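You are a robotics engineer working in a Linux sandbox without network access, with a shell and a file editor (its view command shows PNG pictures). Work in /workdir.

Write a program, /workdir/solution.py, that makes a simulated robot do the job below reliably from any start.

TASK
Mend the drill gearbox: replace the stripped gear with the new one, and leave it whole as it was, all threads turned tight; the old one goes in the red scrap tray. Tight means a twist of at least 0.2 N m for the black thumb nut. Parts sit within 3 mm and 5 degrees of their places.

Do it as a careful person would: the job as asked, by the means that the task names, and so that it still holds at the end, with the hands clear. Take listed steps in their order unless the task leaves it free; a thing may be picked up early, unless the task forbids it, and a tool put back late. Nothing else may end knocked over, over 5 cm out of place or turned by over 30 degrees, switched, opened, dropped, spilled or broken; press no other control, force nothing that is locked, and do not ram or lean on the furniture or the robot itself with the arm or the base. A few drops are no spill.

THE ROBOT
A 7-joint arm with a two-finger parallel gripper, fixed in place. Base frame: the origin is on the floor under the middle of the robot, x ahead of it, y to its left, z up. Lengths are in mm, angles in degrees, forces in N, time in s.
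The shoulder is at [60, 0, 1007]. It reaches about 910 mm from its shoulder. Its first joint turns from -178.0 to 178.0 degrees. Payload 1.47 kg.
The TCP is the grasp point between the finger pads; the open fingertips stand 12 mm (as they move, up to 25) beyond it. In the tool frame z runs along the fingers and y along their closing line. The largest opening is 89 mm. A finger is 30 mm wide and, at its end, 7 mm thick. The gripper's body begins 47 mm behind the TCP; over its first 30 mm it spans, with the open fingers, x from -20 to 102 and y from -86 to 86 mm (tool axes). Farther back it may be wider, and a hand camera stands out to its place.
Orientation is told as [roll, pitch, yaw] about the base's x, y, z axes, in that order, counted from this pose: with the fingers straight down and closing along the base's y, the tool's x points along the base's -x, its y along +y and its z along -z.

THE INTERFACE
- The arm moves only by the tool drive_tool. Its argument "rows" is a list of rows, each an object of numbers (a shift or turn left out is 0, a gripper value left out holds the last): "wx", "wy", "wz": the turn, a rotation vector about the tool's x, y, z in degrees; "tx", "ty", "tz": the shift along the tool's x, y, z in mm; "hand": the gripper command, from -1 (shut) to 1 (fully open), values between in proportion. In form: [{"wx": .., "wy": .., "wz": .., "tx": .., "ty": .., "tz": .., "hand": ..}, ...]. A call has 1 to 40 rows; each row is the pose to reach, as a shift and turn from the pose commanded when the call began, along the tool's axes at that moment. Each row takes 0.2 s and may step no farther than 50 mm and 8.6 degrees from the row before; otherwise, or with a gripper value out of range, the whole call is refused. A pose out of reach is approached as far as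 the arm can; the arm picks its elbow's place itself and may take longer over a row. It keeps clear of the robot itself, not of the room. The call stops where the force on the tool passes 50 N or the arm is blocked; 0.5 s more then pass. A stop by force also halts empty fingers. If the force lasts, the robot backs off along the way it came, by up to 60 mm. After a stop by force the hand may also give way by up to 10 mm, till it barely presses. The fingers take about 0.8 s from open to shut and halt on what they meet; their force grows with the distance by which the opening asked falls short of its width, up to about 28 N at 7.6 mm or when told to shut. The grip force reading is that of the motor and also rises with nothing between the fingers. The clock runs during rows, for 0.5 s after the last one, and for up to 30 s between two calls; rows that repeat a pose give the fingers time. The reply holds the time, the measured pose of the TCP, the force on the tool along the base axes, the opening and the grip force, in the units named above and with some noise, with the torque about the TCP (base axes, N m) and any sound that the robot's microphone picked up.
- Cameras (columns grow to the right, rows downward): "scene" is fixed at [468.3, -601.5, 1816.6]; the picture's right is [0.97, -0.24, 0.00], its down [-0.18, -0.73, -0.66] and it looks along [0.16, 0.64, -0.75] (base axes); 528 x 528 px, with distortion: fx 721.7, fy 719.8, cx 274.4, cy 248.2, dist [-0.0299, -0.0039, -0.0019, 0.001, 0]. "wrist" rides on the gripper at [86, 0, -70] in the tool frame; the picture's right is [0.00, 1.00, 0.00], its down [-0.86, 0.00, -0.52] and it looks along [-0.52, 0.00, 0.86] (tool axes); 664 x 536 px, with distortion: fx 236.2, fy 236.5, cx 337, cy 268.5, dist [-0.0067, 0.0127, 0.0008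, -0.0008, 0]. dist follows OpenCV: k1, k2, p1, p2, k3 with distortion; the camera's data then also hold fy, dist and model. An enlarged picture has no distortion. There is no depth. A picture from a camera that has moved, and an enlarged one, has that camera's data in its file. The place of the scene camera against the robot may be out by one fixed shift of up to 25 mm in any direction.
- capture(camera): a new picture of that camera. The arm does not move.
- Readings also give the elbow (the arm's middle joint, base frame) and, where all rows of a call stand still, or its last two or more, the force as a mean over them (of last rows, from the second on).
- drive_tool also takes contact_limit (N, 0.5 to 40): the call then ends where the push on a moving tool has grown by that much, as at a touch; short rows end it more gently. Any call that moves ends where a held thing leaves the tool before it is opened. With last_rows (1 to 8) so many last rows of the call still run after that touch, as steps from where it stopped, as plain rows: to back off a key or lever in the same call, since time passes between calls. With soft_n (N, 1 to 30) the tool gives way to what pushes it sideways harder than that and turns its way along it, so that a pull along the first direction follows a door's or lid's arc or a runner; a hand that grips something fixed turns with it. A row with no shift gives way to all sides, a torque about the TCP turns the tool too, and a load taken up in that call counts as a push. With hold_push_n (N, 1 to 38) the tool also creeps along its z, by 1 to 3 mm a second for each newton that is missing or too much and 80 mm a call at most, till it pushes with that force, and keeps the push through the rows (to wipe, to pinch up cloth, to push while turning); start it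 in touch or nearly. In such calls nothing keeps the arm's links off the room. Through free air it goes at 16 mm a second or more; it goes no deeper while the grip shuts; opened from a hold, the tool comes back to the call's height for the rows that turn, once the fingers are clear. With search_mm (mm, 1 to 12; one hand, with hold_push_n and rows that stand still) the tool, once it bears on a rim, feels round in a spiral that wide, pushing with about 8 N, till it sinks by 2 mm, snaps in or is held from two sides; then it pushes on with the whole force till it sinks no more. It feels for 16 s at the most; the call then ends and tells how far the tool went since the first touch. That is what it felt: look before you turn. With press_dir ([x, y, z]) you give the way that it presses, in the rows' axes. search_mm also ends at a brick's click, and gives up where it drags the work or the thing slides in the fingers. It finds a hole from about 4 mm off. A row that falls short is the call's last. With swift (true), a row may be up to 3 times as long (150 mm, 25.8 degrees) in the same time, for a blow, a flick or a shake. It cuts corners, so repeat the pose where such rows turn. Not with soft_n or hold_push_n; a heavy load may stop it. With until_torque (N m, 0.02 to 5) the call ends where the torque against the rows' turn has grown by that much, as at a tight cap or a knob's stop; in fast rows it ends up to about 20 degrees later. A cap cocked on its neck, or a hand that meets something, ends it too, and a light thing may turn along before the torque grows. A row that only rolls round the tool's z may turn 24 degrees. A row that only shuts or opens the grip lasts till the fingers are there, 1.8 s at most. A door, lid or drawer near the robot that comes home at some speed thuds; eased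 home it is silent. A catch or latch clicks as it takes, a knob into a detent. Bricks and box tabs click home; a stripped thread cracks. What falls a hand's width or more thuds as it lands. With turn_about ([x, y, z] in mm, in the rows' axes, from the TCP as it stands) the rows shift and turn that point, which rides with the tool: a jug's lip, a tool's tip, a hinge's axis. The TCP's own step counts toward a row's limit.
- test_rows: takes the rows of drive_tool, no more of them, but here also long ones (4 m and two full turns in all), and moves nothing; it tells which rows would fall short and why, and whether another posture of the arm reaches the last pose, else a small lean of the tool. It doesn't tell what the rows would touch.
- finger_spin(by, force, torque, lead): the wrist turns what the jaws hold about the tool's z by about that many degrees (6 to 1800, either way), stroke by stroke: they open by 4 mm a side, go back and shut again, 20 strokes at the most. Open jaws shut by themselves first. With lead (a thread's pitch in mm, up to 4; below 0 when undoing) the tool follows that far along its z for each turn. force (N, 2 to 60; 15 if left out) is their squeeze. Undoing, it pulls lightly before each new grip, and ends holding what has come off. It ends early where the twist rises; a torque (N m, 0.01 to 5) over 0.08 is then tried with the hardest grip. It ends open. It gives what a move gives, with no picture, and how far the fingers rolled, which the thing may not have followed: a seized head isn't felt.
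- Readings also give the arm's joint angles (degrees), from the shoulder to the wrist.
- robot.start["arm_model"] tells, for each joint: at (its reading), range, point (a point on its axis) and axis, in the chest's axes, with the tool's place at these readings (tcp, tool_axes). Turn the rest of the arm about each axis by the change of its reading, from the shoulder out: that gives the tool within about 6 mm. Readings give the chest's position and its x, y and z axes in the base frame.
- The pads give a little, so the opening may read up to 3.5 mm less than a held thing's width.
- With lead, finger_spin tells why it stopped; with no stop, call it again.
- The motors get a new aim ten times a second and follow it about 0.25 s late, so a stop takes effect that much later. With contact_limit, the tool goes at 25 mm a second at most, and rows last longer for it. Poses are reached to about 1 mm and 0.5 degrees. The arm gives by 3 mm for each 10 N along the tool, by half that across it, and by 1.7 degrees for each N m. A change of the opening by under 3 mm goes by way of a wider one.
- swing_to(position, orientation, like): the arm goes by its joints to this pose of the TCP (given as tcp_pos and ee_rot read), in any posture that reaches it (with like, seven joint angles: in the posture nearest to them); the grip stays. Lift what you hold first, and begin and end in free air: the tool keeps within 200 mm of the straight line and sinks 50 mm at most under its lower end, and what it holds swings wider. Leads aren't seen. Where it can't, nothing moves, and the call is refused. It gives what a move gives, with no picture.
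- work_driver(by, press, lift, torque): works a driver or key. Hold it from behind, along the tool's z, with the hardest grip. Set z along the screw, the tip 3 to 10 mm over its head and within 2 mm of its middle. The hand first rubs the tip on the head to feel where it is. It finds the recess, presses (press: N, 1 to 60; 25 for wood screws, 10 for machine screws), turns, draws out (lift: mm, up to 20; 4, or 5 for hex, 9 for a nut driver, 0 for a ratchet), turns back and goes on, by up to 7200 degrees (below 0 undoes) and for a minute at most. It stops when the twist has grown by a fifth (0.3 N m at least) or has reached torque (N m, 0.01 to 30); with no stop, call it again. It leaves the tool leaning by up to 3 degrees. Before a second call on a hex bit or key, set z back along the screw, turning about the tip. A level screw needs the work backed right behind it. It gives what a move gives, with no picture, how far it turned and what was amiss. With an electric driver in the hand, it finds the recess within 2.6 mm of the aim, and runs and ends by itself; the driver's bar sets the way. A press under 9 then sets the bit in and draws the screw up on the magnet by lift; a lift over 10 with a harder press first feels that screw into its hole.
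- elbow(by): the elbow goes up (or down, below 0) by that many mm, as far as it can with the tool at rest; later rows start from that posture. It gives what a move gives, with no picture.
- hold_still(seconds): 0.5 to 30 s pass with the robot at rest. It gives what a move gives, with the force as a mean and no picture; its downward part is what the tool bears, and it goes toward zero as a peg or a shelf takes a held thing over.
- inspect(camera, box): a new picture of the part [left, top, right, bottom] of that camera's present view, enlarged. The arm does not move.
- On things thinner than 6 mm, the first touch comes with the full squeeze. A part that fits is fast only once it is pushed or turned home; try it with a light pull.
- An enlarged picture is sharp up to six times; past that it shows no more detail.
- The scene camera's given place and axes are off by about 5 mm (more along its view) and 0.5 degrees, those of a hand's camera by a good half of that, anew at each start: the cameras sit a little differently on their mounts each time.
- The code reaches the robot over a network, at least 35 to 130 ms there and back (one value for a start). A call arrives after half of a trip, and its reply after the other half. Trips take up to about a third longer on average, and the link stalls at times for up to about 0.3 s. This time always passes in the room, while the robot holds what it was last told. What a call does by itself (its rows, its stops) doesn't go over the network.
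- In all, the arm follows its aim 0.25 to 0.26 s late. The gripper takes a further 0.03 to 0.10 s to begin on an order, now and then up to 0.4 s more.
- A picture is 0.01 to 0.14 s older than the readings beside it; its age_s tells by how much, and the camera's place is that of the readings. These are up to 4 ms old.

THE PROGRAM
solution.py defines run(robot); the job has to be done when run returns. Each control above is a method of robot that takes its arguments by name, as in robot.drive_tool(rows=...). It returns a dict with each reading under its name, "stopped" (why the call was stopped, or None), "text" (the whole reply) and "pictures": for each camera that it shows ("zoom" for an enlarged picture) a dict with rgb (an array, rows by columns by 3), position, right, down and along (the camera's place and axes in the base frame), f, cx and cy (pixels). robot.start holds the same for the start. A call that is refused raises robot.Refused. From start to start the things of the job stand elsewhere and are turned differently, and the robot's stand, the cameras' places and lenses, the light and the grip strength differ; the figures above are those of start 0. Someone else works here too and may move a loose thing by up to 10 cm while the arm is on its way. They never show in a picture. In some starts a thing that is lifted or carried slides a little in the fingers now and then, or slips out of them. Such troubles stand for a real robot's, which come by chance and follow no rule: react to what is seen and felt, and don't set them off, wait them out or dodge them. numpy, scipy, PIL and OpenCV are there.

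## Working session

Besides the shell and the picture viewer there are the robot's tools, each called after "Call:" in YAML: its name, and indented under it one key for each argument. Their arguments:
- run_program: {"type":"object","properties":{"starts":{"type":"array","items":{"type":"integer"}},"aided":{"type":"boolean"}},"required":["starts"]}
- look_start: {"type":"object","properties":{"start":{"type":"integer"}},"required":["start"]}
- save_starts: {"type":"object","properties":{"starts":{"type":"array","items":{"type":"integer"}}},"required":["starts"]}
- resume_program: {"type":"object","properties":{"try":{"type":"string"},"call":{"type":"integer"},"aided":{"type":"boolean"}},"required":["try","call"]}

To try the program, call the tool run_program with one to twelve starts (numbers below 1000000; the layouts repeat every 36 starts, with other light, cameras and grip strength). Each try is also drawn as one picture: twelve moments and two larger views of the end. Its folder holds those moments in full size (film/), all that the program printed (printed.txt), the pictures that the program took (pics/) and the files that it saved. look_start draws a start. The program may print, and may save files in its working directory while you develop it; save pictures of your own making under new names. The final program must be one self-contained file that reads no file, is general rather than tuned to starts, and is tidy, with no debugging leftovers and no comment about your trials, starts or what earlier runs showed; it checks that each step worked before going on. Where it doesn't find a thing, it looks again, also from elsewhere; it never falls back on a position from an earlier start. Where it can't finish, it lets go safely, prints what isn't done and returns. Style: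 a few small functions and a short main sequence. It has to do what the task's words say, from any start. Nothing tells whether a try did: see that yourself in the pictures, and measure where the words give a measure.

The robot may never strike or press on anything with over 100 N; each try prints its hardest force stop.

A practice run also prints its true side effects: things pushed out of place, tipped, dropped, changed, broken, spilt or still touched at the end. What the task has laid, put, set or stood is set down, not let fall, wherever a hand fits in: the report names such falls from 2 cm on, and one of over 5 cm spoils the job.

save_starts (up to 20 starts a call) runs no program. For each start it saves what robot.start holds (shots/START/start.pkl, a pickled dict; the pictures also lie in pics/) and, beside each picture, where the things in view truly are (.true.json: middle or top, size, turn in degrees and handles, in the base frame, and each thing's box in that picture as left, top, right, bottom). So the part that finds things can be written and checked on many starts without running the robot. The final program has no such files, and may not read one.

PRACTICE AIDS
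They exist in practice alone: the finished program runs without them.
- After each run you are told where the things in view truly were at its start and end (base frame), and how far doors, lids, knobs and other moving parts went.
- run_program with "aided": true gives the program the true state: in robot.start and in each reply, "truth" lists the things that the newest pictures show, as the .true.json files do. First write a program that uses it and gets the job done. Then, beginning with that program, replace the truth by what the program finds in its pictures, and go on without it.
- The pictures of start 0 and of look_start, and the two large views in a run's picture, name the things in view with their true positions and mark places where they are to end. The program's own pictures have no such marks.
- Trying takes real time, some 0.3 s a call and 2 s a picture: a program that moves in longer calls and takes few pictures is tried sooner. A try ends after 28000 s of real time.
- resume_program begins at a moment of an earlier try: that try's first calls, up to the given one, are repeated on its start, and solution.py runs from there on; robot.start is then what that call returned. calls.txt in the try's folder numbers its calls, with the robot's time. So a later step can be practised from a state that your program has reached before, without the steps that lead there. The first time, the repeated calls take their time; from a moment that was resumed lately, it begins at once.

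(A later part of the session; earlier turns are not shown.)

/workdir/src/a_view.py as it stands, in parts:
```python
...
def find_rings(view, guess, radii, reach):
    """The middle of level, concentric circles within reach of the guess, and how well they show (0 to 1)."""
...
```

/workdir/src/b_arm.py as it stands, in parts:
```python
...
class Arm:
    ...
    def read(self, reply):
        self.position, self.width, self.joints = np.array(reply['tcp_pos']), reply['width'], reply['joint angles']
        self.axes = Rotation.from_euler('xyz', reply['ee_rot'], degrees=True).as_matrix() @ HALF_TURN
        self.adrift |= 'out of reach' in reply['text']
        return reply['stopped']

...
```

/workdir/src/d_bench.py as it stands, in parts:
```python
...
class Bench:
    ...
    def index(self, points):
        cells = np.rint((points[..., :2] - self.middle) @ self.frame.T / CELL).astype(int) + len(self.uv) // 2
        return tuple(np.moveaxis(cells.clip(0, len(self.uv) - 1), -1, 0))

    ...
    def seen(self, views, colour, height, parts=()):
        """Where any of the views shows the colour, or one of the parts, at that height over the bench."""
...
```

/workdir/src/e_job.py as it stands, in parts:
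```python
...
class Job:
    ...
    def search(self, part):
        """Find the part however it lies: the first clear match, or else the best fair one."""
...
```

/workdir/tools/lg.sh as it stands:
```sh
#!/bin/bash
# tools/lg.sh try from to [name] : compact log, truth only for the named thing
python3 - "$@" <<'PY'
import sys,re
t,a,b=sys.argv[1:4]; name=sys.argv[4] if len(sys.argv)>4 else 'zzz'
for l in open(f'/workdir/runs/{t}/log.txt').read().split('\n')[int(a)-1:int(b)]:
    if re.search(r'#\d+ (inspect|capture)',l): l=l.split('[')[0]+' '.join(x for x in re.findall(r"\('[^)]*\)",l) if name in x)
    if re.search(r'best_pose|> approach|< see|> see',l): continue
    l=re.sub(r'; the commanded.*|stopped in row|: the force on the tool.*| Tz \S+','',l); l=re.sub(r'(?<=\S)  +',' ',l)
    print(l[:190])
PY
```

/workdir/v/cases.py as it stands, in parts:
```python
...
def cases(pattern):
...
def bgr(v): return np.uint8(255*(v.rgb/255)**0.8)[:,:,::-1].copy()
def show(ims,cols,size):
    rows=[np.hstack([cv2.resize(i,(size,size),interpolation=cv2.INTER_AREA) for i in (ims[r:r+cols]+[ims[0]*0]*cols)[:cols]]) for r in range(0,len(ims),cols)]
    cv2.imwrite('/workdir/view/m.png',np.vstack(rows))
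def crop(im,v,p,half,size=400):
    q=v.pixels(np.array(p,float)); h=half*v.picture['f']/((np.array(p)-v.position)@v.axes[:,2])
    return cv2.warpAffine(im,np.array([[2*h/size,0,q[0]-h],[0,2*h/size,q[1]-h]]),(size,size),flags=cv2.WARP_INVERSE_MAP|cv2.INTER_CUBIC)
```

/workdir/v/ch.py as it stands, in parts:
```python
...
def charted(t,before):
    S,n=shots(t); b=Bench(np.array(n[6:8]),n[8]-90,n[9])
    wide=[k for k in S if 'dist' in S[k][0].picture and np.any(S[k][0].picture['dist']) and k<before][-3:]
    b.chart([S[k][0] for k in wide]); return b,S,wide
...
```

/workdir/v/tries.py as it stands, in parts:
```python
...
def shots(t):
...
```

```bash
cd /workdir && n=$(grep -n "DROP double" runs/034_start83/log.txt | cut -d: -f1); tools/lg.sh 034_start83 $((n-4)) $((n+14)) double; echo -----; tools/lg.sh 034_start75 96 200 "thumb" | cut -c1-220
```

```text
    > seated (., double gear) 
      #256 drive 2 t 470.5 p [583.7, 80.3, 945.2] r [0.3, -0.3, 128.5] F [0.9, -0.5, -1.0] w 0.0 q [-4, 59] 
      #257 drive 3 t 471.9 p [583.7, 80.2, 945.1] r [0.3, -0.3, 128.5] F [-0.3, 1.0, 0.6] w 11.9 q [-4, 59] 
      #259 drive 1 t 474.0 p [583.7, 80.2, 945.1] r [0.3, -0.3, 128.5] F [0.0, 0.1, -0.3] w 0.0 q [-4, 59] 
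      DROP double gear [583.7, 80.2, 945.1] 0.0
    ! seated Dropped()
  ! fit Dropped()
! fit_gears Dropped()
Traceback (most recent call last):
  File "solution.py", line 1233, in run
    try: _run(_Proxy(robot))
         ~~~~^^^^^^^^^^^^^^^
  File "solution.py", line 1131, in run
    steps[0]()
    ~~~~~~~~^^
  File "solution.py", line 1190, in g
    r = f(*a, **k)
  File "solution.py", line 1108, in fit_gears
    self.fit(part)
-----
      > relay (., thumb nut) 
        #92 drive 2 t 167.9 p [564.9, 142.9, 1024.6] r [-0.1, -0.2, 64.0] F [0.8, -0.7, -0.3] w 88.8 q [-6, 131] 
        #93 swing 0 {'position': [483.87263533056887, 151.10257780037568, 1090.0], 'orientation': [0.0, 0.0, -160.37981041119383]} t 171.3 p [483.7, 151.2, 1090.3] r [-0.1, 0.0, -160.4] F [0
        #94 drive 12 t 174.3 p [582.4, 186.1, 949.1] r [-0.3, 45.0, 146.4] F [-0.6, -0.5, 0.7] w 88.8 q [8, 107] 
        #95 drive 1 t 175.7 p [582.7, 185.8, 948.2] r [-0.2, 45.0, 146.2] F [-0.8, 0.6, 0.3] w 40.7 q [8, 107] 
        > grip (., thumb nut, [582.84 186.38 768.19], 25.40, 5.12) 
          #96 drive 7 t 177.7 p [582.6, 187.2, 780.8] r [-0.2, 45.1, 146.1] F [1.0, -0.1, 0.4] w 40.7 q [4, 133] 
          #97 drive 3 {'contact_limit': 6} t 178.9 p [583.1, 186.5, 767.9] r [-0.1, 45.0, 146.2] F [0.2, 0.7, -0.2] w 40.7 q [4, 134] 
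          #98 drive 1 t 180.1 p [583.2, 186.2, 768.4] r [-0.1, 45.1, 146.2] F [-0.5, 0.8, 1.5] w 26.2 q [4, 134] 
        < grip True
        #99 drive 11 {'contact_limit': 20} t 182.9 p [582.3, 187.3, 818.3] r [-0.1, 45.0, 146.2] F [0.2, -0.1, 0.3] w 26.2 q [5, 127] 
        #100 drive 3 t 184.3 p [582.6, 187.7, 818.9] r [-0.2, 45.0, 146.2] F [0.1, -0.9, 0.0] w 37.8 q [5, 127] 
        #102 drive 1 t 186.6 p [582.6, 187.7, 818.9] r [-0.2, 45.0, 146.2] F [0.5, -0.4, 0.5] w 0.0 q [5, 127] 
        DROP thumb nut [582.6, 187.7, 818.9] 0.0
      ! relay Dropped()
    ! fetch Dropped()
    > seated (., thumb nut) 
      #103 drive 6 t 188.4 p [582.8, 187.0, 949.7] r [-0.2, 45.0, 146.1] F [0.2, 0.7, 0.4] w 0.0 q [8, 107] 
      #104 drive 19 t 192.8 p [665.7, 168.2, 948.4] r [0.3, -0.1, -90.1] F [0.1, 0.4, 0.2] w 0.0 q [25, -66] 
      #105 swing 0 {'position': [664.768968641974, 168.91474306139128, 949.5431170505603], 'orientation': [0.0, 0.0, -90.2429495313505]} t 193.7 p [664.7, 169.2, 949.3] r [0.3, -0.1, -90.2] 
      #106 drive 1 t 194.9 p [664.7, 169.2, 949.3] r [0.3, -0.1, -90.2] F [0.5, 0.0, 0.5] w 35.9 q [25, -66] 
        #108 inspect ('black thumb ', [665.0, 291.0, 875.0], -90.0, 0) ('black thumb ', [572.0, 153.0, 747.0], -179.0, 180)
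        = rings (., [664.77 168.91 882.04], (3.25, 12.50), 4) -> ([665.31 171.45 882.04], 0.21)
    < seated False
    > fetch (., thumb nut) 
      > search (., thumb nut) 
        #109 drive 1 t 197.5 p [664.7, 169.2, 949.3] r [0.3, -0.1, -90.2] F [0.0, 0.0, -0.1] w 88.9 q [25, -66] 
        #110 drive 2 t 198.7 p [663.0, 168.8, 1024.5] r [0.0, 0.2, -90.2] F [0.2, -0.8, -0.6] w 88.9 q [25, -67] 
        #111 swing 0 {'position': [480.65175765754685, 159.85023859730865, 1090.0], 'orientation': [0.0, 0.0, -159.19290302319024]} t 200.8 p [480.4, 160.2, 1089.4] r [0.1, 0.0, -159.0] F [0
        > survey (.) 
          #112 drive 15 t 204.4 p [664.2, 199.5, 1024.7] r [0.2, 0.2, 89.6] F [-0.3, 0.3, 0.6] w 88.9 q [-8, 107] 
          #114 capture ('black thumb ', [665.0, 291.0, 875.0], -90.0, 0) ('black thumb ', [572.0, 153.0, 747.0], -179.0, 180)
          #115 drive 13 t 208.8 p [664.2, 230.8, 1023.4] r [0.1, -0.1, 180.0] F [-0.8, 0.4, 0.9] w 88.9 q [6, 23] 
          #117 capture ('black thumb ', [665.0, 291.0, 875.0], -90.0, 0) ('black thumb ', [572.0, 153.0, 747.0], -179.0, 180)
          #118 drive 13 t 213.3 p [665.8, 260.7, 1024.1] r [-0.1, -0.1, -90.1] F [0.6, 0.3, 0.0] w 88.9 q [19, -62] 
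          #120 capture ('black thumb ', [665.0, 291.0, 875.0], -90.0, 0) ('black thumb ', [572.0, 153.0, 747.0], -179.0, 180)
        = likely (., thumb nut) -> ([565.69 149.33 747.04], [664.82 179.91 874.54], [665.03 229.91 874.54], [665.24 279.91 874.54])
        #121 drive 9 t 217.4 p [530.4, 168.3, 949.7] r [0.0, -0.1, -28.4] F [0.1, 0.1, -0.1] w 88.9 q [30, -129] 
        #123 inspect ('black thumb ', [665.0, 291.0, 875.0], -90.0, 0) ('black thumb ', [572.0, 153.0, 747.0], -179.0, 180)
        #124 drive 13 t 221.8 p [584.4, 185.5, 948.7] r [0.0, 0.2, -118.5] F [0.4, -0.4, -0.9] w 88.9 q [20, -38] 
        #126 inspect ('black thumb ', [665.0, 291.0, 875.0], -90.0, 0) ('black thumb ', [572.0, 153.0, 747.0], -179.0, 180)
        #127 drive 13 t 226.2 p [600.9, 130.9, 949.4] r [-0.2, -0.1, 151.4] F [0.4, 0.3, 0.3] w 88.9 q [7, 44] 
        #129 inspect ('black thumb ', [665.0, 291.0, 875.0], -90.0, 0) ('black thumb ', [572.0, 153.0, 747.0], -179.0, 180)
        #130 drive 13 t 230.7 p [547.0, 114.9, 949.6] r [-0.2, -0.1, 61.4] F [0.4, -0.1, -0.4] w 88.9 q [-1, 132] 
        #132 inspect ('black thumb ', [665.0, 291.0, 875.0], -90.0, 0) ('black thumb ', [572.0, 153.0, 747.0], -179.0, 180)
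        = locate thumb nut guess [565.69 149.33 747.04] -> score 0.63 middle [572.26 152.65 746.95] tilt 177
      > relay (., thumb nut) 
        #133 drive 2 t 241.8 p [546.2, 115.6, 1025.9] r [-0.2, -0.1, 61.6] F [0.5, -0.5, -0.3] w 88.9 q [-1, 132] 
        #134 swing 0 {'position': [492.92188175296263, 122.79513141600462, 1090.0], 'orientation': [0.0, 0.0, -164.16439919465967]} t 245.1 p [492.9, 123.8, 1090.0] r [0.2, 0.2, -164.2] F [0
        #135 drive 14 t 248.5 p [573.2, 146.2, 950.6] r [0.0, 45.0, -92.5] F [-0.2, 0.5, -0.1] w 88.9 q [-7, -116] 
        #136 drive 1 t 249.9 p [573.1, 145.7, 950.6] r [-0.1, 45.0, -92.7] F [0.3, 0.1, 0.4] w 40.9 q [-7, -116] 
        > grip (., thumb nut, [572.06 145.24 768.58], 25.40, 5.12) 
          #137 drive 7 t 251.9 p [570.8, 144.3, 782.3] r [0.0, 45.1, -92.6] F [0.2, 0.4, 0.3] w 40.9 q [-3, -135] 
          #138 drive 3 {'contact_limit': 6} t 253.2 p [571.5, 145.0, 768.5] r [-0.1, 45.0, -92.7] F [0.2, 0.0, 1.3] w 40.9 q [-4, -137] 
          #139 drive 1 t 254.3 p [571.5, 145.1, 768.4] r [0.0, 45.0, -92.6] F [0.0, -1.3, 0.8] w 25.9 q [-4, -137] 
        < grip True
        #140 drive 11 {'contact_limit': 20} t 257.2 p [571.8, 145.4, 818.6] r [0.0, 45.0, -92.6] F [-0.8, -0.4, 0.1] w 25.9 q [-5, -131] 
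        #141 drive 8 t 259.4 p [572.1, 144.7, 999.7] r [0.0, 45.0, -92.6] F [1.7, 0.0, 0.0] w 25.9 q [-7, -111] 
        > park (., thumb nut) 
          > lower (., thumb nut, [527.21 272.5 767.44], 65.81, -30.00, 12) 
            #142 drive 16 t 264.9 p [527.1, 271.6, 999.6] r [0.2, -29.9, -114.3] F [0.2, -1.1, 0.1] w 25.9 q [-3, -31] 
            #143 drive 5 t 266.6 p [526.4, 273.5, 827.5] r [0.1, -29.9, -114.2] F [-1.0, -0.3, 0.1] w 25.9 q [-4, -26] 
            #144 drive 15 {'contact_limit': 4} t 270.1 p [527.7, 272.7, 769.5] r [0.1, -29.9, -114.2] F [-0.2, 0.2, 0.3] w 25.9 q [-3, -25] 14
            #145 drive 1 t 271.1 p [527.7, 272.7, 769.5] r [0.1, -29.9, -114.2] F [0.1, -0.7, 0.7] w 40.1 q [-3, -25] 
          < lower True
      > search (., thumb nut) 
        #146 drive 8 t 273.3 p [526.9, 272.9, 949.2] r [0.1, -29.8, -114.1] F [-0.2, -0.1, 0.0] w 40.1 q [-3, -30] 
        #147 drive 1 t 274.9 p [527.2, 273.1, 948.8] r [0.1, -29.9, -114.1] F [0.9, -0.1, 1.3] w 88.7 q [-3, -30] 
        #148 drive 7 t 277.1 p [527.5, 272.9, 1025.5] r [0.0, -0.1, -114.0] F [0.8, 0.5, -0.7] w 88.7 q [-1, -36] 
        #149 swing 0 {'position': [480.65175765754685, 159.85023859730865, 1090.0], 'orientation': [0.0, 0.0, -159.19290302319024]} t 278.6 p [480.2, 159.5, 1090.0] r [0.0, 0.0, -159.6] F [1
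        > survey (.) 
          #150 drive 15 t 282.2 p [664.5, 200.1, 1024.9] r [0.0, 0.1, 89.9] F [-0.2, -1.2, 0.7] w 88.7 q [-8, 106] 
          #152 capture ('black thumb ', [665.0, 291.0, 875.0], -90.0, 0) ('black thumb ', [523.0, 259.0, 753.0], 153.0, 90)
          #153 drive 13 t 286.6 p [664.6, 229.8, 1023.8] r [0.1, 0.1, 179.9] F [-0.9, 0.9, 0.3] w 88.7 q [6, 23] 
          #155 capture ('black thumb ', [665.0, 291.0, 875.0], -90.0, 0) ('black thumb ', [523.0, 259.0, 753.0], 153.0, 90)
          #156 drive 13 t 291.1 p [665.1, 260.2, 1024.8] r [0.2, 0.0, -90.2] F [0.0, -0.5, 0.1] w 88.7 q [19, -62] 
          #158 capture ('black thumb ', [665.0, 291.0, 875.0], -90.0, 0) ('black thumb ', [523.0, 259.0, 753.0], 153.0, 90)
        = likely (., thumb nut) -> ([664.82 179.91 874.54], [665.03 229.91 874.54], [665.24 279.91 874.54])
        #159 drive 9 t 295.4 p [628.4, 199.2, 950.3] r [-0.3, -0.1, -28.5] F [-0.4, 0.8, -0.6] w 88.7 q [31, -123] 
        #161 inspect ('black thumb ', [665.0, 291.0, 875.0], -90.0, 0) ('black thumb ', [523.0, 259.0, 753.0], 153.0, 90)
        #162 drive 13 t 299.8 p [684.4, 214.7, 950.1] r [-0.2, 0.0, -118.5] F [0.4, -0.3, 0.2] w 88.7 q [14, -38] 
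        #164 inspect ('black thumb ', [665.0, 291.0, 875.0], -90.0, 0) ('black thumb ', [523.0, 259.0, 753.0], 153.0, 90)
        #165 drive 13 t 304.2 p [699.0, 161.4, 949.3] r [-0.3, 0.0, 151.7] F [0.0, -0.6, -0.4] w 88.7 q [-2, 42] 
        #167 inspect ('black thumb ', [665.0, 291.0, 875.0], -90.0, 0) ('black thumb ', [523.0, 259.0, 753.0], 153.0, 90)
        #168 drive 13 t 308.8 p [645.4, 144.7, 949.7] r [0.1, 0.0, 61.5] F [-0.1, 0.6, 0.6] w 88.7 q [-18, 127] 
        #170 inspect ('black thumb ', [665.0, 291.0, 875.0], -90.0, 0) ('black thumb ', [523.0, 259.0, 753.0], 153.0, 90)
        = locate thumb nut guess [664.82 179.91 874.54] -> score -0.12 middle [660.63 208.83 887.08] tilt 47
        #171 drive 2 t 319.9 p [648.5, 193.7, 949.9] r [0.1, 0.0, 65.8] F [0.0, 0.5, 0.6] w 88.7 q [-16, 128] 
        #173 inspect ('black thumb ', [665.0, 291.0, 875.0], -90.0, 0) ('black thumb ', [523.0, 259.0, 753.0], 153.0, 90)
        #174 drive 13 t 324.4 p [700.7, 213.6, 948.9] r [0.2, 0.1, 155.7] F [-0.3, 0.2, -0.4] w 88.7 q [0, 43] 
        #176 inspect ('black thumb ', [665.0, 291.0, 875.0], -90.0, 0) ('black thumb ', [523.0, 259.0, 753.0], 153.0, 90)
        #177 drive 13 t 328.9 p [681.4, 266.9, 949.6] r [0.0, -0.3, -114.0] F [-0.1, -0.5, 0.3] w 88.7 q [14, -38] 
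        #179 inspect ('black thumb ', [665.0, 291.0, 875.0], -90.0, 0) ('black thumb ', [523.0, 259.0, 753.0], 153.0, 90)
        #180 drive 13 t 333.3 p [628.4, 246.5, 949.2] r [0.0, -0.3, -24.0] F [-1.6, 0.0, 0.1] w 88.7 q [31, -122] 
        #182 inspect ('black thumb ', [665.0, 291.0, 875.0], -90.0, 0) ('black thumb ', [523.0, 259.0, 753.0], 153.0, 90)
        = locate thumb nut guess [665.03 229.91 874.54] -> score 0.07 middle [668.46 239.8 870.9 ] tilt 156
        #183 drive 2 t 345.0 p [626.2, 293.8, 948.8] r [-0.1, 0.0, -20.3] F [0.1, 0.1, 0.4] w 88.7 q [32, -122] 
        #185 inspect ('black thumb ', [665.0, 291.0, 875.0], -90.0, 0) ('black thumb ', [523.0, 259.0, 753.0], 153.0, 90)
        #186 drive 13 t 349.6 p [678.6, 318.2, 948.9] r [0.9, 0.9, -110.0] F [-0.2, 0.0, -0.1] w 88.7 q [14, -39] 
        #188 inspect ('black thumb ', [665.0, 291.0, 875.0], -90.0, 0) ('black thumb ', [523.0, 259.0, 753.0], 153.0, 90)
        #189 drive 13 t 354.2 p [702.6, 266.5, 948.7] r [-0.8, 0.5, 159.6] F [0.4, -0.5, 0.1] w 88.7 q [1, 43] 
        #191 inspect ('black thumb ', [665.0, 291.0, 875.0], -90.0, 0) ('black thumb ', [523.0, 259.0, 753.0], 153.0, 90)
        #192 drive 13 t 358.7 p [650.8, 242.8, 948.7] r [-0.1, -0.1, 69.8] F [-0.2, 0.8, 0.1] w 88.7 q [-14, 128] 
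```

```bash
cd /workdir && cat v/ch.py v/pl.py v/w.py; n=$(grep -n "0.37 middle \[ 45\|0.37 middle \[45" runs/034_start80/log.txt | head -1 | cut -d: -f1); tools/lg.sh 034_start80 $((n-45)) $((n+3)) "cover" | grep -v "^ *#[0-9]* drive.* w 88" | cut -c1-170
```

```text
exec(open('/workdir/v/cases.py').read())
def charted(t,before):
    S,n=shots(t); b=Bench(np.array(n[6:8]),n[8]-90,n[9])
    wide=[k for k in S if 'dist' in S[k][0].picture and np.any(S[k][0].picture['dist']) and k<before][-3:]
    b.chart([S[k][0] for k in wide]); return b,S,wide
if __name__=='__main__':
    ims=[]
    for a in sys.argv[1:]:
        t,k=a.split(':'); b,S,wide=charted(t,int(k)); print(wide,[(x['name'],x['centre'],x['yaw'],x['tilt']) for x in S[wide[1]][1] if 'cover' in x['name'] or 'nut' in x['name']])
        h=np.max([b.standing,b.gearbox,b.sheet],0).clip(0,150)
        ims+=[cv2.resize(bgr(S[wide[1]][0]),(620,500)),cv2.resize(bgr(S[wide[2]][0]),(620,500))[:,100:520],cv2.resize(cv2.applyColorMap(np.uint8(h*1.7),cv2.COLORMAP_JET)[::-1,::-1],(500,500))]
    cv2.imwrite('/workdir/view/m.png',np.vstack([np.hstack(ims[i:i+3]) for i in range(0,len(ims),3)]))
exec(open('/workdir/v/ch.py').read().split("if __name__")[0])
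import time
def plan(t,k,part,mid,tilt,az,others=()):
    b,S,wide=charted(t,k); part.axes=turn_by([0,0,az])@turn_by([0,tilt,0]); part.place=np.array(mid)+part.axes[:,2]*part.height/2
    b.parts=[part]; b.chart(b.views); t0=time.time(); P=sorted(plan_grips(part,b),key=lambda p:p[0]); print(t,len(P),round(time.time()-t0,1))
    for p in P[:3]: 
        A=pitched(p[2],p[3]); print('  ',round(p[0]),p[1],round(p[2]-azimuth(p[1])),p[3],p[4],best_pitch(part,(A.T@(part.place-p[1]),A.T@part.axes),hand_outline(p[4],p[4]+16)))
for az in (0,60,120,200): plan('033_start47',412,thumb_nut(),(748,-49,750),30,az)
plan('033_start45',540,gearbox_cover(),(462,465,768),0,-150)
S,n=shots('033_start39'); W=[k for k in S if np.any(S[k][0].picture.get('dist',0))]
for k in W[6::3][:6]:
    c=[x for x in S[k][1] if 'nut' in x['name'] and x['centre'][2]<760]
    if c: plan('033_start39',k+8,thumb_nut(),np.array(c[0]['centre'])+[0,0,0.2],178,30)
exec(open('/workdir/v/cases.py').read())
ims=[]
for a in sys.argv[1:]:
    t,ks=a.split(':'); S,n=shots(t)
    for k in ks.split(','): ims.append(bgr(S[int(k)][0]))
cols=min(len(ims),3); ims+=[ims[0]*0]*(-len(ims)%cols)
cv2.imwrite('/workdir/view/m.png',np.vstack([np.hstack([cv2.resize(i,(500,404),interpolation=cv2.INTER_AREA) for i in ims[r:r+cols]]) for r in range(0,len(ims),cols)]))
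      #550 drive 1 t 1011.5 p [564.7, 96.6, 902.3] r [0.0, 0.1, -89.5] F [0.8, -0.1, -0.3] w 18.9 q [12, -78] 
      #551 drive 8 {'contact_limit': 8} t 1013.7 p [565.0, 97.0, 873.1] r [0.1, 0.0, -89.5] F [-2.5, 0.0, 6.2] w 18.9 q [12, -77] 
    < insert True
    #552 drive 1 t 1015.0 p [564.8, 97.0, 873.0] r [0.0, 0.1, -89.5] F [0.1, -0.2, -0.4] w 30.1 q [12, -77] 
    > seated (., bush) 
      #553 drive 4 t 1016.4 p [565.4, 97.3, 950.5] r [0.0, 0.1, -89.5] F [0.4, -0.2, 0.0] w 30.1 q [12, -78] 
      #554 drive 1 t 1017.1 p [564.3, 96.7, 950.7] r [0.0, 0.1, -89.5] F [-0.5, 0.3, 0.0] w 30.1 q [12, -78] 
      #555 drive 1 t 1017.9 p [564.4, 96.8, 950.8] r [0.0, 0.1, -89.5] F [0.4, -0.6, -0.5] w 30.1 q [12, -78] 
        #557 inspect 
        = rings (., [564.54 96.78 859.57], (4.30, 9.60), 4) -> ([564.1 96.8 859.57], 0.90)
    < seated True
> close_gearbox (.) 
  > fit (., cover) 
    > fetch (., cover) 
      > pick (., cover) 
        #558 drive 14 t 1022.4 p [531.0, -2.5, 950.1] r [0.0, 0.0, 166.0] F [-0.1, 0.5, -0.5] w 30.1 q [3, 14] 
        #559 drive 13 t 1025.6 p [499.5, -95.1, 950.3] r [-0.3, -0.1, 69.0] F [-0.4, -0.5, 0.0] w 30.1 q [-2, 99] 
          #562 inspect 
          = rings (., [499.45 -95. 796.57], (4, 7), 12) -> ([ 490.02 -104.22 796.57], 0.15)
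      < pick False
      > search (., cover) 
        #565 swing 0 {'position': [504.4017258782539, 70.76090754385007, 1090.0], 'orientation': [0.0, 0.0, -170.9528930472217]} t 1032.5 p [504.7, 71.0, 1090.2] r [-0.1,
        > survey (.) 
          #568 capture 
          #571 capture 
          #574 capture 
        = likely (., cover) -> ([ 449.84 -142.65 768.57], [564.85 80.39 852.19])
        #577 inspect 
        #580 inspect 
        #583 inspect 
        #586 inspect 
        = locate cover guess [ 449.84 -142.65 768.57] -> score 0.37 middle [ 453.96 -121.1 769.36] tilt 10
      > pick (., cover) 
```

```bash
cd /workdir && n=$(grep -n "0.37 middle \[ 45\|0.37 middle \[45" runs/034_start80/log.txt | head -1 | cut -d: -f1); tools/lg.sh 034_start80 $((n-60)) $((n+175)) "gearbox" | grep -E "rings|locate|pick|relay|lower|inspect" | awk '!s[substr($0,index($0,"("))]++' | cut -c1-170; grep -n "lower (., cover" runs/034_start80/log.txt; cat v/cases.py | head -40
```

```text
      < pick True
        #549 inspect ('gearbox cove', [457.0, -121.0, 768.0], -110.0, 0)
        = rings (., [563.63 96.87 889.07], (4.30, 9.60), 8) -> ([562.94 97.28 889.07], 0.82)
        = rings (., [564.54 96.78 859.57], (4.30, 9.60), 4) -> ([564.1 96.8 859.57], 0.90)
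      > pick (., cover) 
          = rings (., [499.45 -95. 796.57], (4, 7), 12) -> ([ 490.02 -104.22 796.57], 0.15)
      < pick False
        = locate cover guess [ 449.84 -142.65 768.57] -> score 0.37 middle [ 453.96 -121.1 769.36] tilt 10
          = rings (., [ 458.51 -122.96 796.57], (4, 7), 12) -> ([ 456.2 -120.98 796.57], 0.38)
        = locate cover guess [ 449.86 -145.65 768.57] -> score 0.38 middle [ 452.94 -120.62 768.71] tilt 17
          > lower (., cover, [ 536.83 -141.87 777.74], 69.05, 0.00, 12) 
          < lower True
        #644 inspect ('gearbox cove', [537.0, -141.0, 768.0], -111.0, 0)
        = locate cover guess [ 530.97 -156.92 768.57] -> score 0.38 middle [ 534.75 -140.77 769.36] tilt 10
          = rings (., [ 539.13 -142.69 796.57], (4, 7), 12) -> ([ 536.93 -141.15 796.57], 0.26)
        = locate cover guess [ 530.97 -156.92 768.57] -> score 0.36 middle [ 534.07 -141.07 770.42] tilt 16
          > lower (., cover, [ 452.52 -106.62 777.2 ], 39.05, 15.00, 12) 
        #711 inspect ('gearbox cove', [455.0, -105.0, 768.0], -141.0, 0)
        = locate cover guess [ 449.7 -127.65 768.57] -> score 0.39 middle [ 453.87 -105.83 768.67] tilt 2
          = rings (., [ 453.03 -105.32 796.57], (4, 7), 12) -> ([ 454.52 -104.66 796.57], 0.97)
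          = rings (., [ 454.52 -104.66 796.57], (4, 7), 4) -> ([ 454.26 -104.49 796.57], 0.97)
        #737 inspect ('gearbox cove', [566.0, 80.0, 907.0], -89.0, 0)
        = rings (., [565.85 79.86 935.07], (4, 7), 8) -> ([565.12 80.24 935.07], 0.95)
394:      > lower (., cover, [690.26 147.51 776.51], 39.05, 0.00, 12) 
445:          > lower (., cover, [450.38 133.37 779.82], 129.05, -15.00, 12) 
496:      > lower (., cover, [500.41 -94.19 776.7 ], -110.95, 0.00, 12) 
808:          > lower (., cover, [ 536.83 -141.87  777.74], 69.05, 0.00, 12) 
880:          > lower (., cover, [ 452.52 -106.62  777.2 ], 39.05, 15.00, 12) 
exec(open('/workdir/v/tries.py').read())
import subprocess
MAKE={'thumb nut':thumb_nut,'cover':gearbox_cover,'bush':nylon_bush,'double gear':double_gear,'new gear':lambda:gear('new gear','brass'),'stripped gear':lambda:gear('stripped gear','warm')}
def cases(pattern):
    for d in sorted(glob.glob(f'/workdir/runs/{pattern}')):
        if not os.path.exists(d+'/cases.pkl') or not os.path.exists(d+'/calls.pkl'): continue
        t=os.path.basename(d); S,n=shots(t)
        for k,c in enumerate(pickle.load(open(d+'/cases.pkl','rb'))):
            if not c['truth'] or c['truth']['centre'][2]<735: continue
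            c['id']=f"{t[:3]}_{t[9:]}_{k}"; c['fit']=n
            c['close']=[S[i][0] for i in S if c['views']<i<=c['end']]
            c['wide']=[S[i][0] for i in S if c['survey']<i<=c['end']][:3]
            yield c
def bgr(v): return np.uint8(255*(v.rgb/255)**0.8)[:,:,::-1].copy()
def show(ims,cols,size):
    rows=[np.hstack([cv2.resize(i,(size,size),interpolation=cv2.INTER_AREA) for i in (ims[r:r+cols]+[ims[0]*0]*cols)[:cols]]) for r in range(0,len(ims),cols)]
    cv2.imwrite('/workdir/view/m.png',np.vstack(rows))
def crop(im,v,p,half,size=400):
    q=v.pixels(np.array(p,float)); h=half*v.picture['f']/((np.array(p)-v.position)@v.axes[:,2])
    return cv2.warpAffine(im,np.array([[2*h/size,0,q[0]-h],[0,2*h/size,q[1]-h]]),(size,size),flags=cv2.WARP_INVERSE_MAP|cv2.INTER_CUBIC)
```

```bash
cd /workdir && grep -n -B1 "rings (., \[ 458.51\|rings (., \[ 539.13\|rings (., \[ 453.03" runs/034_start80/log.txt | cut -c1-60; grep -n -B5 "middle \[ 453.96" runs/034_start80/log.txt | cut -c1-60
```

```text
770-          #591 inspect [('new gear', [565.0, 96.0, 832.0
771:          = rings (., [ 458.51 -122.96  796.57], (4, 7),
--
842-          #658 inspect [('new gear', [565.0, 96.0, 832.0
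843:          = rings (., [ 539.13 -142.69  796.57], (4, 7),
--
914-          #725 inspect [('new gear', [565.0, 96.0, 832.0
915:          = rings (., [ 453.03 -105.32  796.57], (4, 7),
758-        #580 inspect [('new gear', [565.0, 96.0, 832.0],
759-        #581 drive 13  t 1056.3 p [466.3, -178.8, 950.3]
760-        #583 inspect [('new gear', [565.0, 96.0, 832.0],
761-        #584 drive 13  t 1060.8 p [413.8, -159.4, 949.5]
762-        #586 inspect [('new gear', [565.0, 96.0, 832.0],
763:        = locate cover guess [ 449.84 -142.65  768.57] -
```

```bash
cd /workdir && python3 v/w.py 034_start80:591,658,725,580,583,586 2>&1 | tail -3
```

```text
(no output)
```

View /workdir/view/m.png

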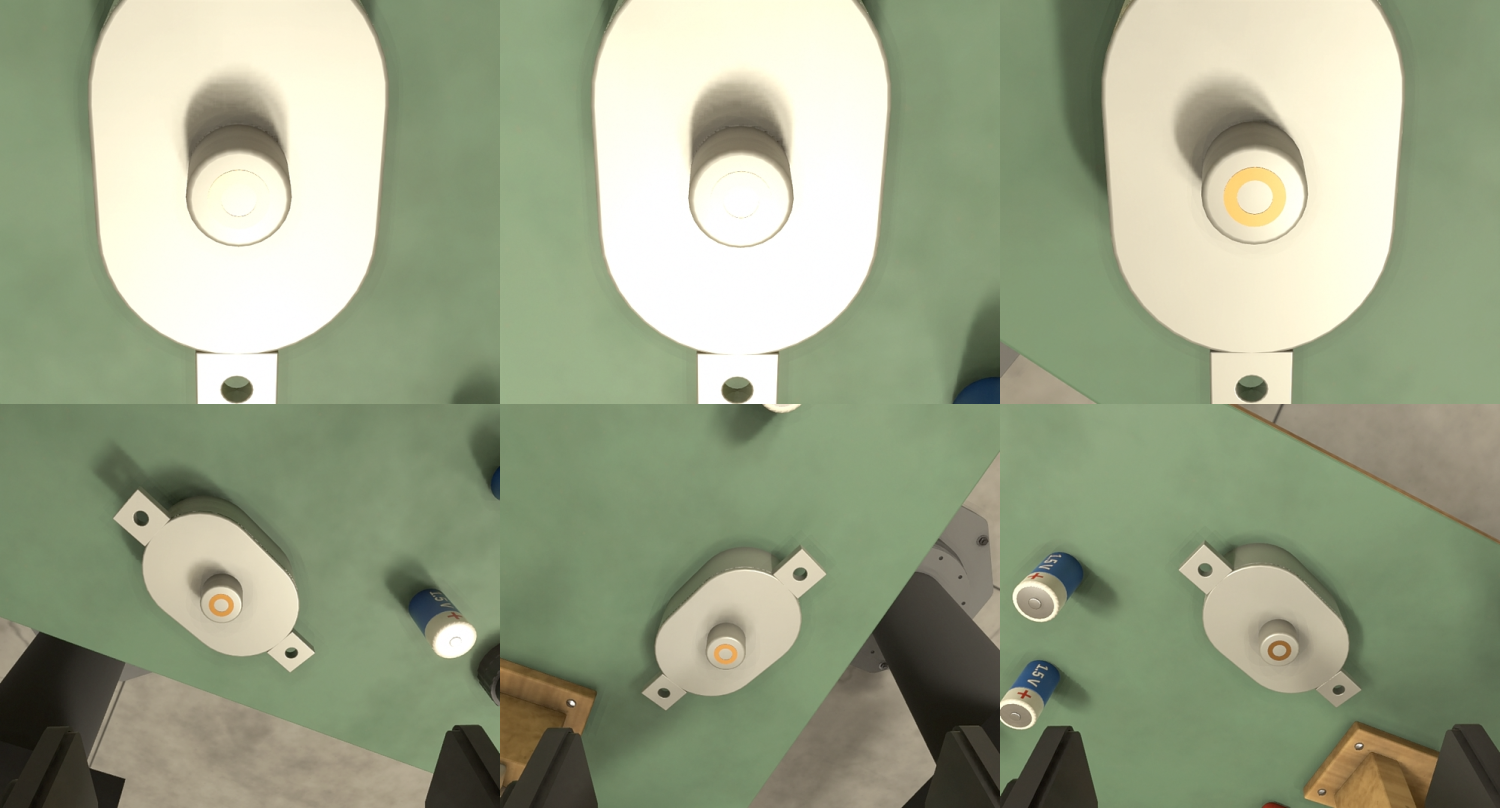

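```bash
cd /workdir && cat v/tries.py; ls runs | sed 's/_start.*//' | uniq -c | tr '\n' ' '; ls data | tr '\n' ' '; du -sh runs data
```

```text
exec(open('/workdir/v/common.py').read())
import glob,re,os
for f in sorted(glob.glob('/workdir/src/[a-d]*.py')): exec(open(f).read())
def shots(t):
    where="data" if os.path.exists(f"/workdir/data/{t}/calls.pkl") else "runs"
    """call number -> (View, truth) for the wrist pictures of a try"""
    calls=pickle.load(open(f'/workdir/{where}/{t}/calls.pkl','rb'))
    fs=sorted(glob.glob(f'/workdir/{where}/{t}/pics/*.png'),key=lambda f:(int(os.path.basename(f).split('_')[0]),f))
    l=[x for x in open(f'/workdir/{where}/{t}/log.txt') if '= calibrate' in x]
    n=[float(x) for x in re.findall(r'-?\d+\.?\d*(?:e-?\d+)?',l[-1].replace('float64',''))] if l else [0]*10
    mount=np.array(n[:6]); out={}; k=len(fs)-sum(1 for c in calls if c[0] in('capture','inspect')); last=None
    for i,(name,kw,r) in enumerate(calls,1):
        if 'tcp_pos' in r: last=r
        if name in('capture','inspect'):
            p=dict(list(r['pictures'].values())[0]); p['rgb']=cv2.imread(fs[k])[:,:,::-1].copy(); k+=1
            if kw['camera']!='wrist': continue
            R=Rotation.from_euler('xyz',last['ee_rot'],degrees=True).as_matrix()@np.diag([-1,1,-1])
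            p['position']=np.array(last['tcp_pos'])+R@[86,0,-70]
            out[i]=(View(p,mount),r.get('truth',[]))
    return out,n
      1 002       1 003       1 004       1 005       1 006       2 007       1 008       1 009       1 010       1 011       1 012       1 013       1 014       1 015       1 016       1 017       1 018       1 019       1 020       1 021       8 022       4 023       1 024      12 025      12 026       2 027       9 028       4 029       4 030      12 031       1 032      12 033      12 034 029_start0 029_start2 029_start7 031_start10 031_start11 031_start15 031_start2 031_start3 031_start4 031_start6 031_start7 031_start9 033_start36 033_start37 033_start39 033_start40 033_start41 033_start44 033_start45 033_start46 033_start47 033_start51 034_74 034_75 034_80 034_81 034_83 2.0G	runs
1.2G	data
```

```bash
cd /workdir && for s in 74 75 80 81 83; do mv data/034_$s data/034_start$s; done; for d in runs/03[0-4]_* runs/02[568]_*; do n=$(ls $d/pics 2>/dev/null | wc -l); echo -n "$(basename $d):$n "; done | cut -c1-1500; cat > v/ringstat.py <<'E'
exec(open('/workdir/v/cases.py').read())
from multiprocessing import Pool
def one(t):
    out=[]
    try: S,n=shots(t)
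    except Exception as e: return out
    where="data" if os.path.exists(f"/workdir/data/{t}/calls.pkl") else "runs"
    L=open(f'/workdir/{where}/{t}/log.txt').read().split('\n')
    for i,l in enumerate(L):
        m=re.search(r'= rings \(\., \[(.*?)\], \(4, 7\), (\d+)\)',l)
        if not m: continue
        k=int(re.search(r'#(\d+) inspect',L[i-1])[1]); g=np.array(m[1].split(),float); v,tr=S[k]
        c=[x for x in tr if 'cover' in x['name']]
        row=[t,k,int(m[2]),c and c[0]['tilt'],c and round(float(np.linalg.norm(np.array(c[0]['centre'])+[0,0,28]-g)))]
        base=None
        for R in (4,7),(10.5,),(4,7,10.5),(7,10.5):
            p,s=find_rings(v,g,R,int(m[2])); base=p if base is None else base
            row.append(f'{s:.2f}/{np.linalg.norm(p-base):.1f}')
        out.append(row)
    return out
T=sorted({os.path.basename(d) for d in glob.glob('/workdir/data/03*')+glob.glob('/workdir/runs/034*')})
for r in sum(Pool(8).map(one,T),[]): print(*r)
E
python3 v/ringstat.py > /tmp/rs.txt; wc -l /tmp/rs.txt; awk '{split($6,a,"/"); if (a[1]<0.85) print}' /tmp/rs.txt; echo; awk '{split($6,a,"/"); if (a[1]>=0.85) print}' /tmp/rs.txt | shuf -n 25
```

```text
030_start0:92 030_start1:94 030_start12:266 030_start14:92 031_start10:362 031_start11:186 031_start15:170 031_start16:138 031_start17:92 031_start2:168 031_start3:88 031_start4:86 031_start6:166 031_start7:258 031_start8:136 031_start9:636 032_start0:4 033_start36:168 033_start37:80 033_start39:286 033_start40:250 033_start41:254 033_start42:138 033_start43:146 033_start44:72 033_start45:304 033_start46:292 033_start47:218 033_start51:70 034_start72:132 034_start73:136 034_start74:188 034_start75:118 034_start76:138 034_start77:156 034_start78:198 034_start79:134 034_start80:286 034_start81:300 034_start82:120 034_start83:76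 025_start10:0 025_start11:0 025_start12:0 025_start13:0 025_start15:0 025_start2:0 025_start3:0 025_start4:0 025_start5:0 025_start7:0 025_start8:0 025_start9:0 026_start14:0 026_start16:0 026_start17:0 026_start18:0 026_start19:0 026_start36:0 026_start37:0 026_start38:0 026_start39:0 026_start40:0 026_start41:0 026_start42:0 028_start1:0 028_start15:0 028_start17:0 028_start2:0 028_start4:0 028_start5:0 028_start6:0 028_start7:0 028_start9:0 
Still running in the background as job /tmp/bash_jobs.1000/737120ef884b (pid 3828).
```

```bash
cd /workdir && kill -- -$(cat /tmp/bash_jobs.1000/737120ef884b/pid); nproc; free -g | head -2; sed -i 's/^for r in sum(Pool(8).map(one,T),\[\]): print(\*r)/for t in T:\n    for r in one(t): print(*r,flush=True)/' v/ringstat.py; timeout 500 python3 v/ringstat.py > /tmp/rs.txt; wc -l /tmp/rs.txt; awk '{split($6,a,"/"); if (a[1]<0.85) print}' /tmp/rs.txt; echo; awk '{split($6,a,"/"); if (a[1]>=0.85) print}' /tmp/rs.txt | shuf -n 25
```

```text
2
               total        used        free      shared  buff/cache   available
Mem:               3           0           3           0           0           3
125 /tmp/rs.txt
031_start11 450 4 8 6 0.79/0.0 0.65/2.7 0.56/0.1 0.50/1.3
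031_start4 107 4 12 8 0.15/0.0 0.37/5.8 0.14/5.6 0.14/5.8
033_start36 112 4 17 20 0.07/0.0 0.20/7.5 0.08/0.5 0.12/0.5
033_start37 113 4 143 163 0.36/0.0 0.34/3.5 0.24/0.1 0.24/1.3
033_start37 118 4 143 163 0.63/0.0 0.54/3.2 0.47/0.3 0.42/3.2
033_start37 130 4 143 163 0.36/0.0 0.34/3.5 0.23/0.1 0.23/0.5
033_start37 135 4 143 163 0.62/0.0 0.53/3.2 0.46/0.2 0.42/3.3
033_start37 147 4 143 163 0.35/0.0 0.34/3.4 0.23/0.3 0.24/1.3
033_start40 615 4 0 0 0.83/0.0 0.95/0.3 0.87/0.1 0.88/0.1
033_start41 109 4 9 16 0.09/0.0 0.21/7.2 0.07/6.6 0.10/6.5
033_start44 109 4 90 204 0.36/0.0 0.37/3.5 0.25/0.3 0.24/0.4
033_start45 113 4 0 15 0.24/0.0 0.05/1.6 0.16/1.2 0.14/1.2
033_start46 582 4 0 1 0.68/0.0 0.95/0.3 0.75/0.1 0.80/0.2
033_start51 171 4 143 139 0.41/0.0 0.37/4.3 0.26/0.2 0.27/0.1
033_start51 176 4 143 139 0.63/0.0 0.50/3.4 0.47/0.8 0.42/3.4
033_start51 188 4 143 139 0.39/0.0 0.37/4.3 0.25/0.1 0.28/0.1
033_start51 193 4 143 139 0.62/0.0 0.52/3.5 0.48/0.8 0.42/3.5
033_start51 205 4 143 139 0.41/0.0 0.30/4.1 0.26/0.1 0.29/0.1
033_start51 210 4 143 139 0.62/0.0 0.47/3.5 0.47/0.7 0.39/3.5
033_start51 222 4 143 139 0.41/0.0 0.28/4.2 0.26/0.1 0.28/0.1
033_start51 227 4 143 139 0.61/0.0 0.49/3.4 0.47/0.8 0.41/3.4
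033_start51 239 4 143 139 0.42/0.0 0.35/4.3 0.26/0.1 0.29/0.1
033_start51 244 4 143 139 0.62/0.0 0.49/3.4 0.48/0.8 0.41/3.4
033_start51 256 4 143 139 0.41/0.0 0.31/4.1 0.26/0.0 0.29/0.2
033_start51 261 4 143 139 0.62/0.0 0.48/3.4 0.48/0.8 0.40/3.4
034_start73 113 4 0 6 0.30/0.0 0.35/4.5 0.30/4.3 0.36/4.5
034_start74 165 4 29 15 0.07/0.0 0.19/9.4 0.06/9.4 0.09/9.4
034_start76 166 4 11 7 0.64/0.0 0.65/2.7 0.45/0.8 0.51/2.3
034_start76 171 4 11 7 0.11/0.0 0.35/5.6 0.12/6.0 0.18/4.9
034_start77 113 4 12 7 0.62/0.0 0.64/3.3 0.44/1.6 0.50/2.7
034_start77 118 4 12 7 0.16/0.0 0.41/2.5 0.20/4.4 0.25/1.1
034_start78 109 4 18 8 0.19/0.0 0.28/4.1 0.14/3.0 0.19/2.7
034_start79 335 8 0 7 0.49/0.0 0.80/1.3 0.53/1.0 0.57/1.1
034_start80 338 4 23 9 0.19/0.0 0.02/11.2 0.13/0.1 0.11/0.9
034_start80 562 12 0 50 0.15/0.0 0.20/20.5 0.12/4.5 0.17/3.6
034_start80 591 12 0 3 0.37/0.0 0.95/0.1 0.56/0.1 0.66/0.1
034_start80 658 12 0 3 0.26/0.0 0.95/0.5 0.46/0.3 0.56/0.4

034_start73 391 12 0 1 0.98/0.0 0.82/0.1 0.93/0.0 0.90/0.1
034_start78 490 4 0 1 0.97/0.0 0.92/0.3 0.95/0.1 0.94/0.1
034_start77 436 8 0 1 0.95/0.0 0.63/0.4 0.83/0.1 0.79/0.2
034_start82 351 4 0 1 0.97/0.0 0.81/0.3 0.91/0.1 0.88/0.2
033_start45 576 12 0 5 0.98/0.0 0.76/0.3 0.90/0.1 0.86/0.1
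034_start82 331 12 0 1 0.98/0.0 0.80/0.1 0.92/0.0 0.89/0.1
031_start6 452 8 0 0 0.94/0.0 0.56/0.5 0.79/0.2 0.74/0.3
034_start78 465 12 0 1 0.98/0.0 0.88/0.2 0.94/0.1 0.93/0.1
031_start11 428 12 0 12 0.99/0.0 0.74/0.2 0.90/0.1 0.86/0.1
034_start80 725 12 0 2 0.97/0.0 0.93/0.2 0.95/0.0 0.95/0.1
034_start79 327 4 0 1 0.97/0.0 0.50/1.2 0.79/0.1 0.71/0.2
034_start78 180 4 0 1 0.98/0.0 0.50/0.4 0.81/0.1 0.74/0.1
031_start6 444 4 0 1 0.96/0.0 0.66/0.2 0.85/0.0 0.80/0.0
034_start76 413 4 0 0 0.97/0.0 0.81/0.4 0.90/0.1 0.88/0.2
034_start73 159 4 0 1 0.98/0.0 0.65/0.4 0.85/0.1 0.80/0.1
034_start77 450 4 0 0 0.98/0.0 0.74/0.2 0.89/0.1 0.85/0.1
034_start82 356 4 0 1 0.93/0.0 0.96/0.2 0.94/0.0 0.94/0.1
034_start79 271 12 0 1 0.98/0.0 0.83/0.1 0.93/0.0 0.90/0.1
033_start46 557 12 0 1 0.98/0.0 0.78/0.2 0.91/0.1 0.88/0.1
031_start7 352 12 0 1 0.99/0.0 0.83/0.2 0.93/0.1 0.90/0.1
034_start76 214 12 0 1 0.99/0.0 0.75/0.1 0.91/0.0 0.86/0.0
034_start76 218 4 0 1 0.98/0.0 0.62/0.3 0.86/0.1 0.80/0.1
034_start78 176 12 0 1 0.98/0.0 0.72/0.2 0.89/0.0 0.85/0.1
033_start45 684 12 0 2 0.98/0.0 0.75/0.3 0.90/0.1 0.86/0.1
034_start72 392 4 0 1 0.98/0.0 0.81/0.4 0.91/0.1 0.88/0.2
```

```bash
cd /workdir && cat > v/lo.py <<'E'
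exec(open('/workdir/v/ch.py').read().split("if __name__")[0])
b,S,wide=charted('034_start75',159)
p=np.array([523,259,753.]); i,j=b.index(p)
ims=[crop(bgr(S[k][0]),S[k][0],p,60,330) for k in wide]
for h in (0,6,12):
    m=cv2.morphologyEx(b.seen(b.views,'mat',h),cv2.MORPH_OPEN,np.ones((3,3)))[i-20:i+20,j-20:j+20]
    ims.append(cv2.resize(np.dstack([m*255]*3),(330,330),interpolation=0))
show(ims,3,330)
E
python3 v/lo.py
```

```text
(no output)
```

View /workdir/view/m.png

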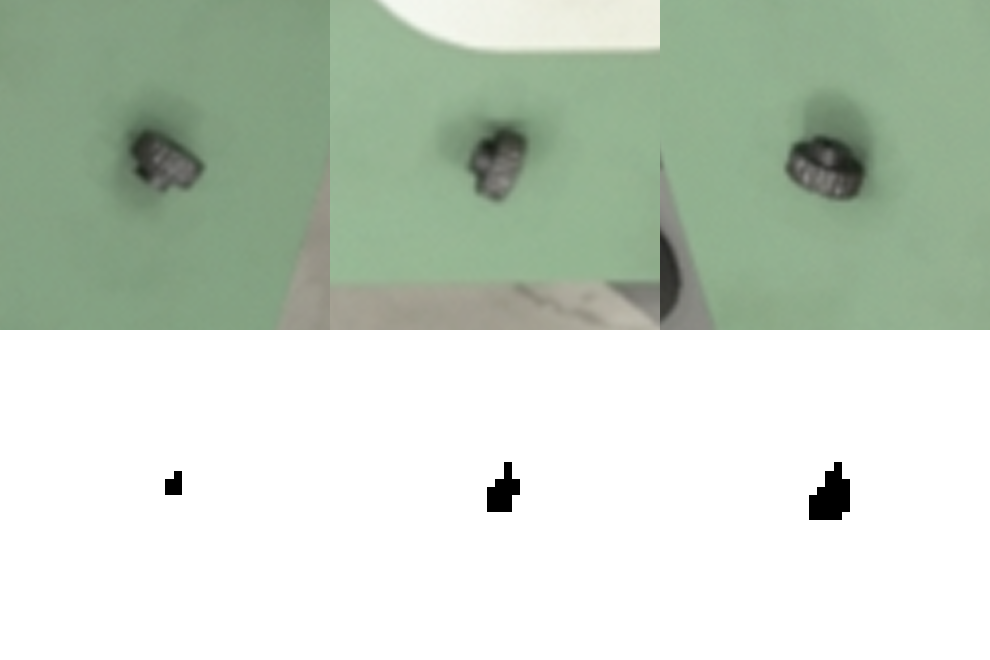

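```bash
cd /workdir && grep -n -B8 "middle \[653" runs/034_start74/log.txt | grep -o "#[0-9]* inspect" | head -4 | tr -d '#a-z \n' ; echo; grep -n -m1 -B8 "= locate cover" runs/034_start74/log.txt | grep -o "#[0-9]* inspect" | tr '\n' ' '; k=$(grep -m1 -B8 "= locate cover" runs/034_start74/log.txt | grep -o "#[0-9]* inspect" | tr -d '#a-z ' | head -3 | paste -sd,); python3 v/w.py 034_start74:$k
```

```text
#180 inspect #183 inspect #186 inspect #189 inspect 
```

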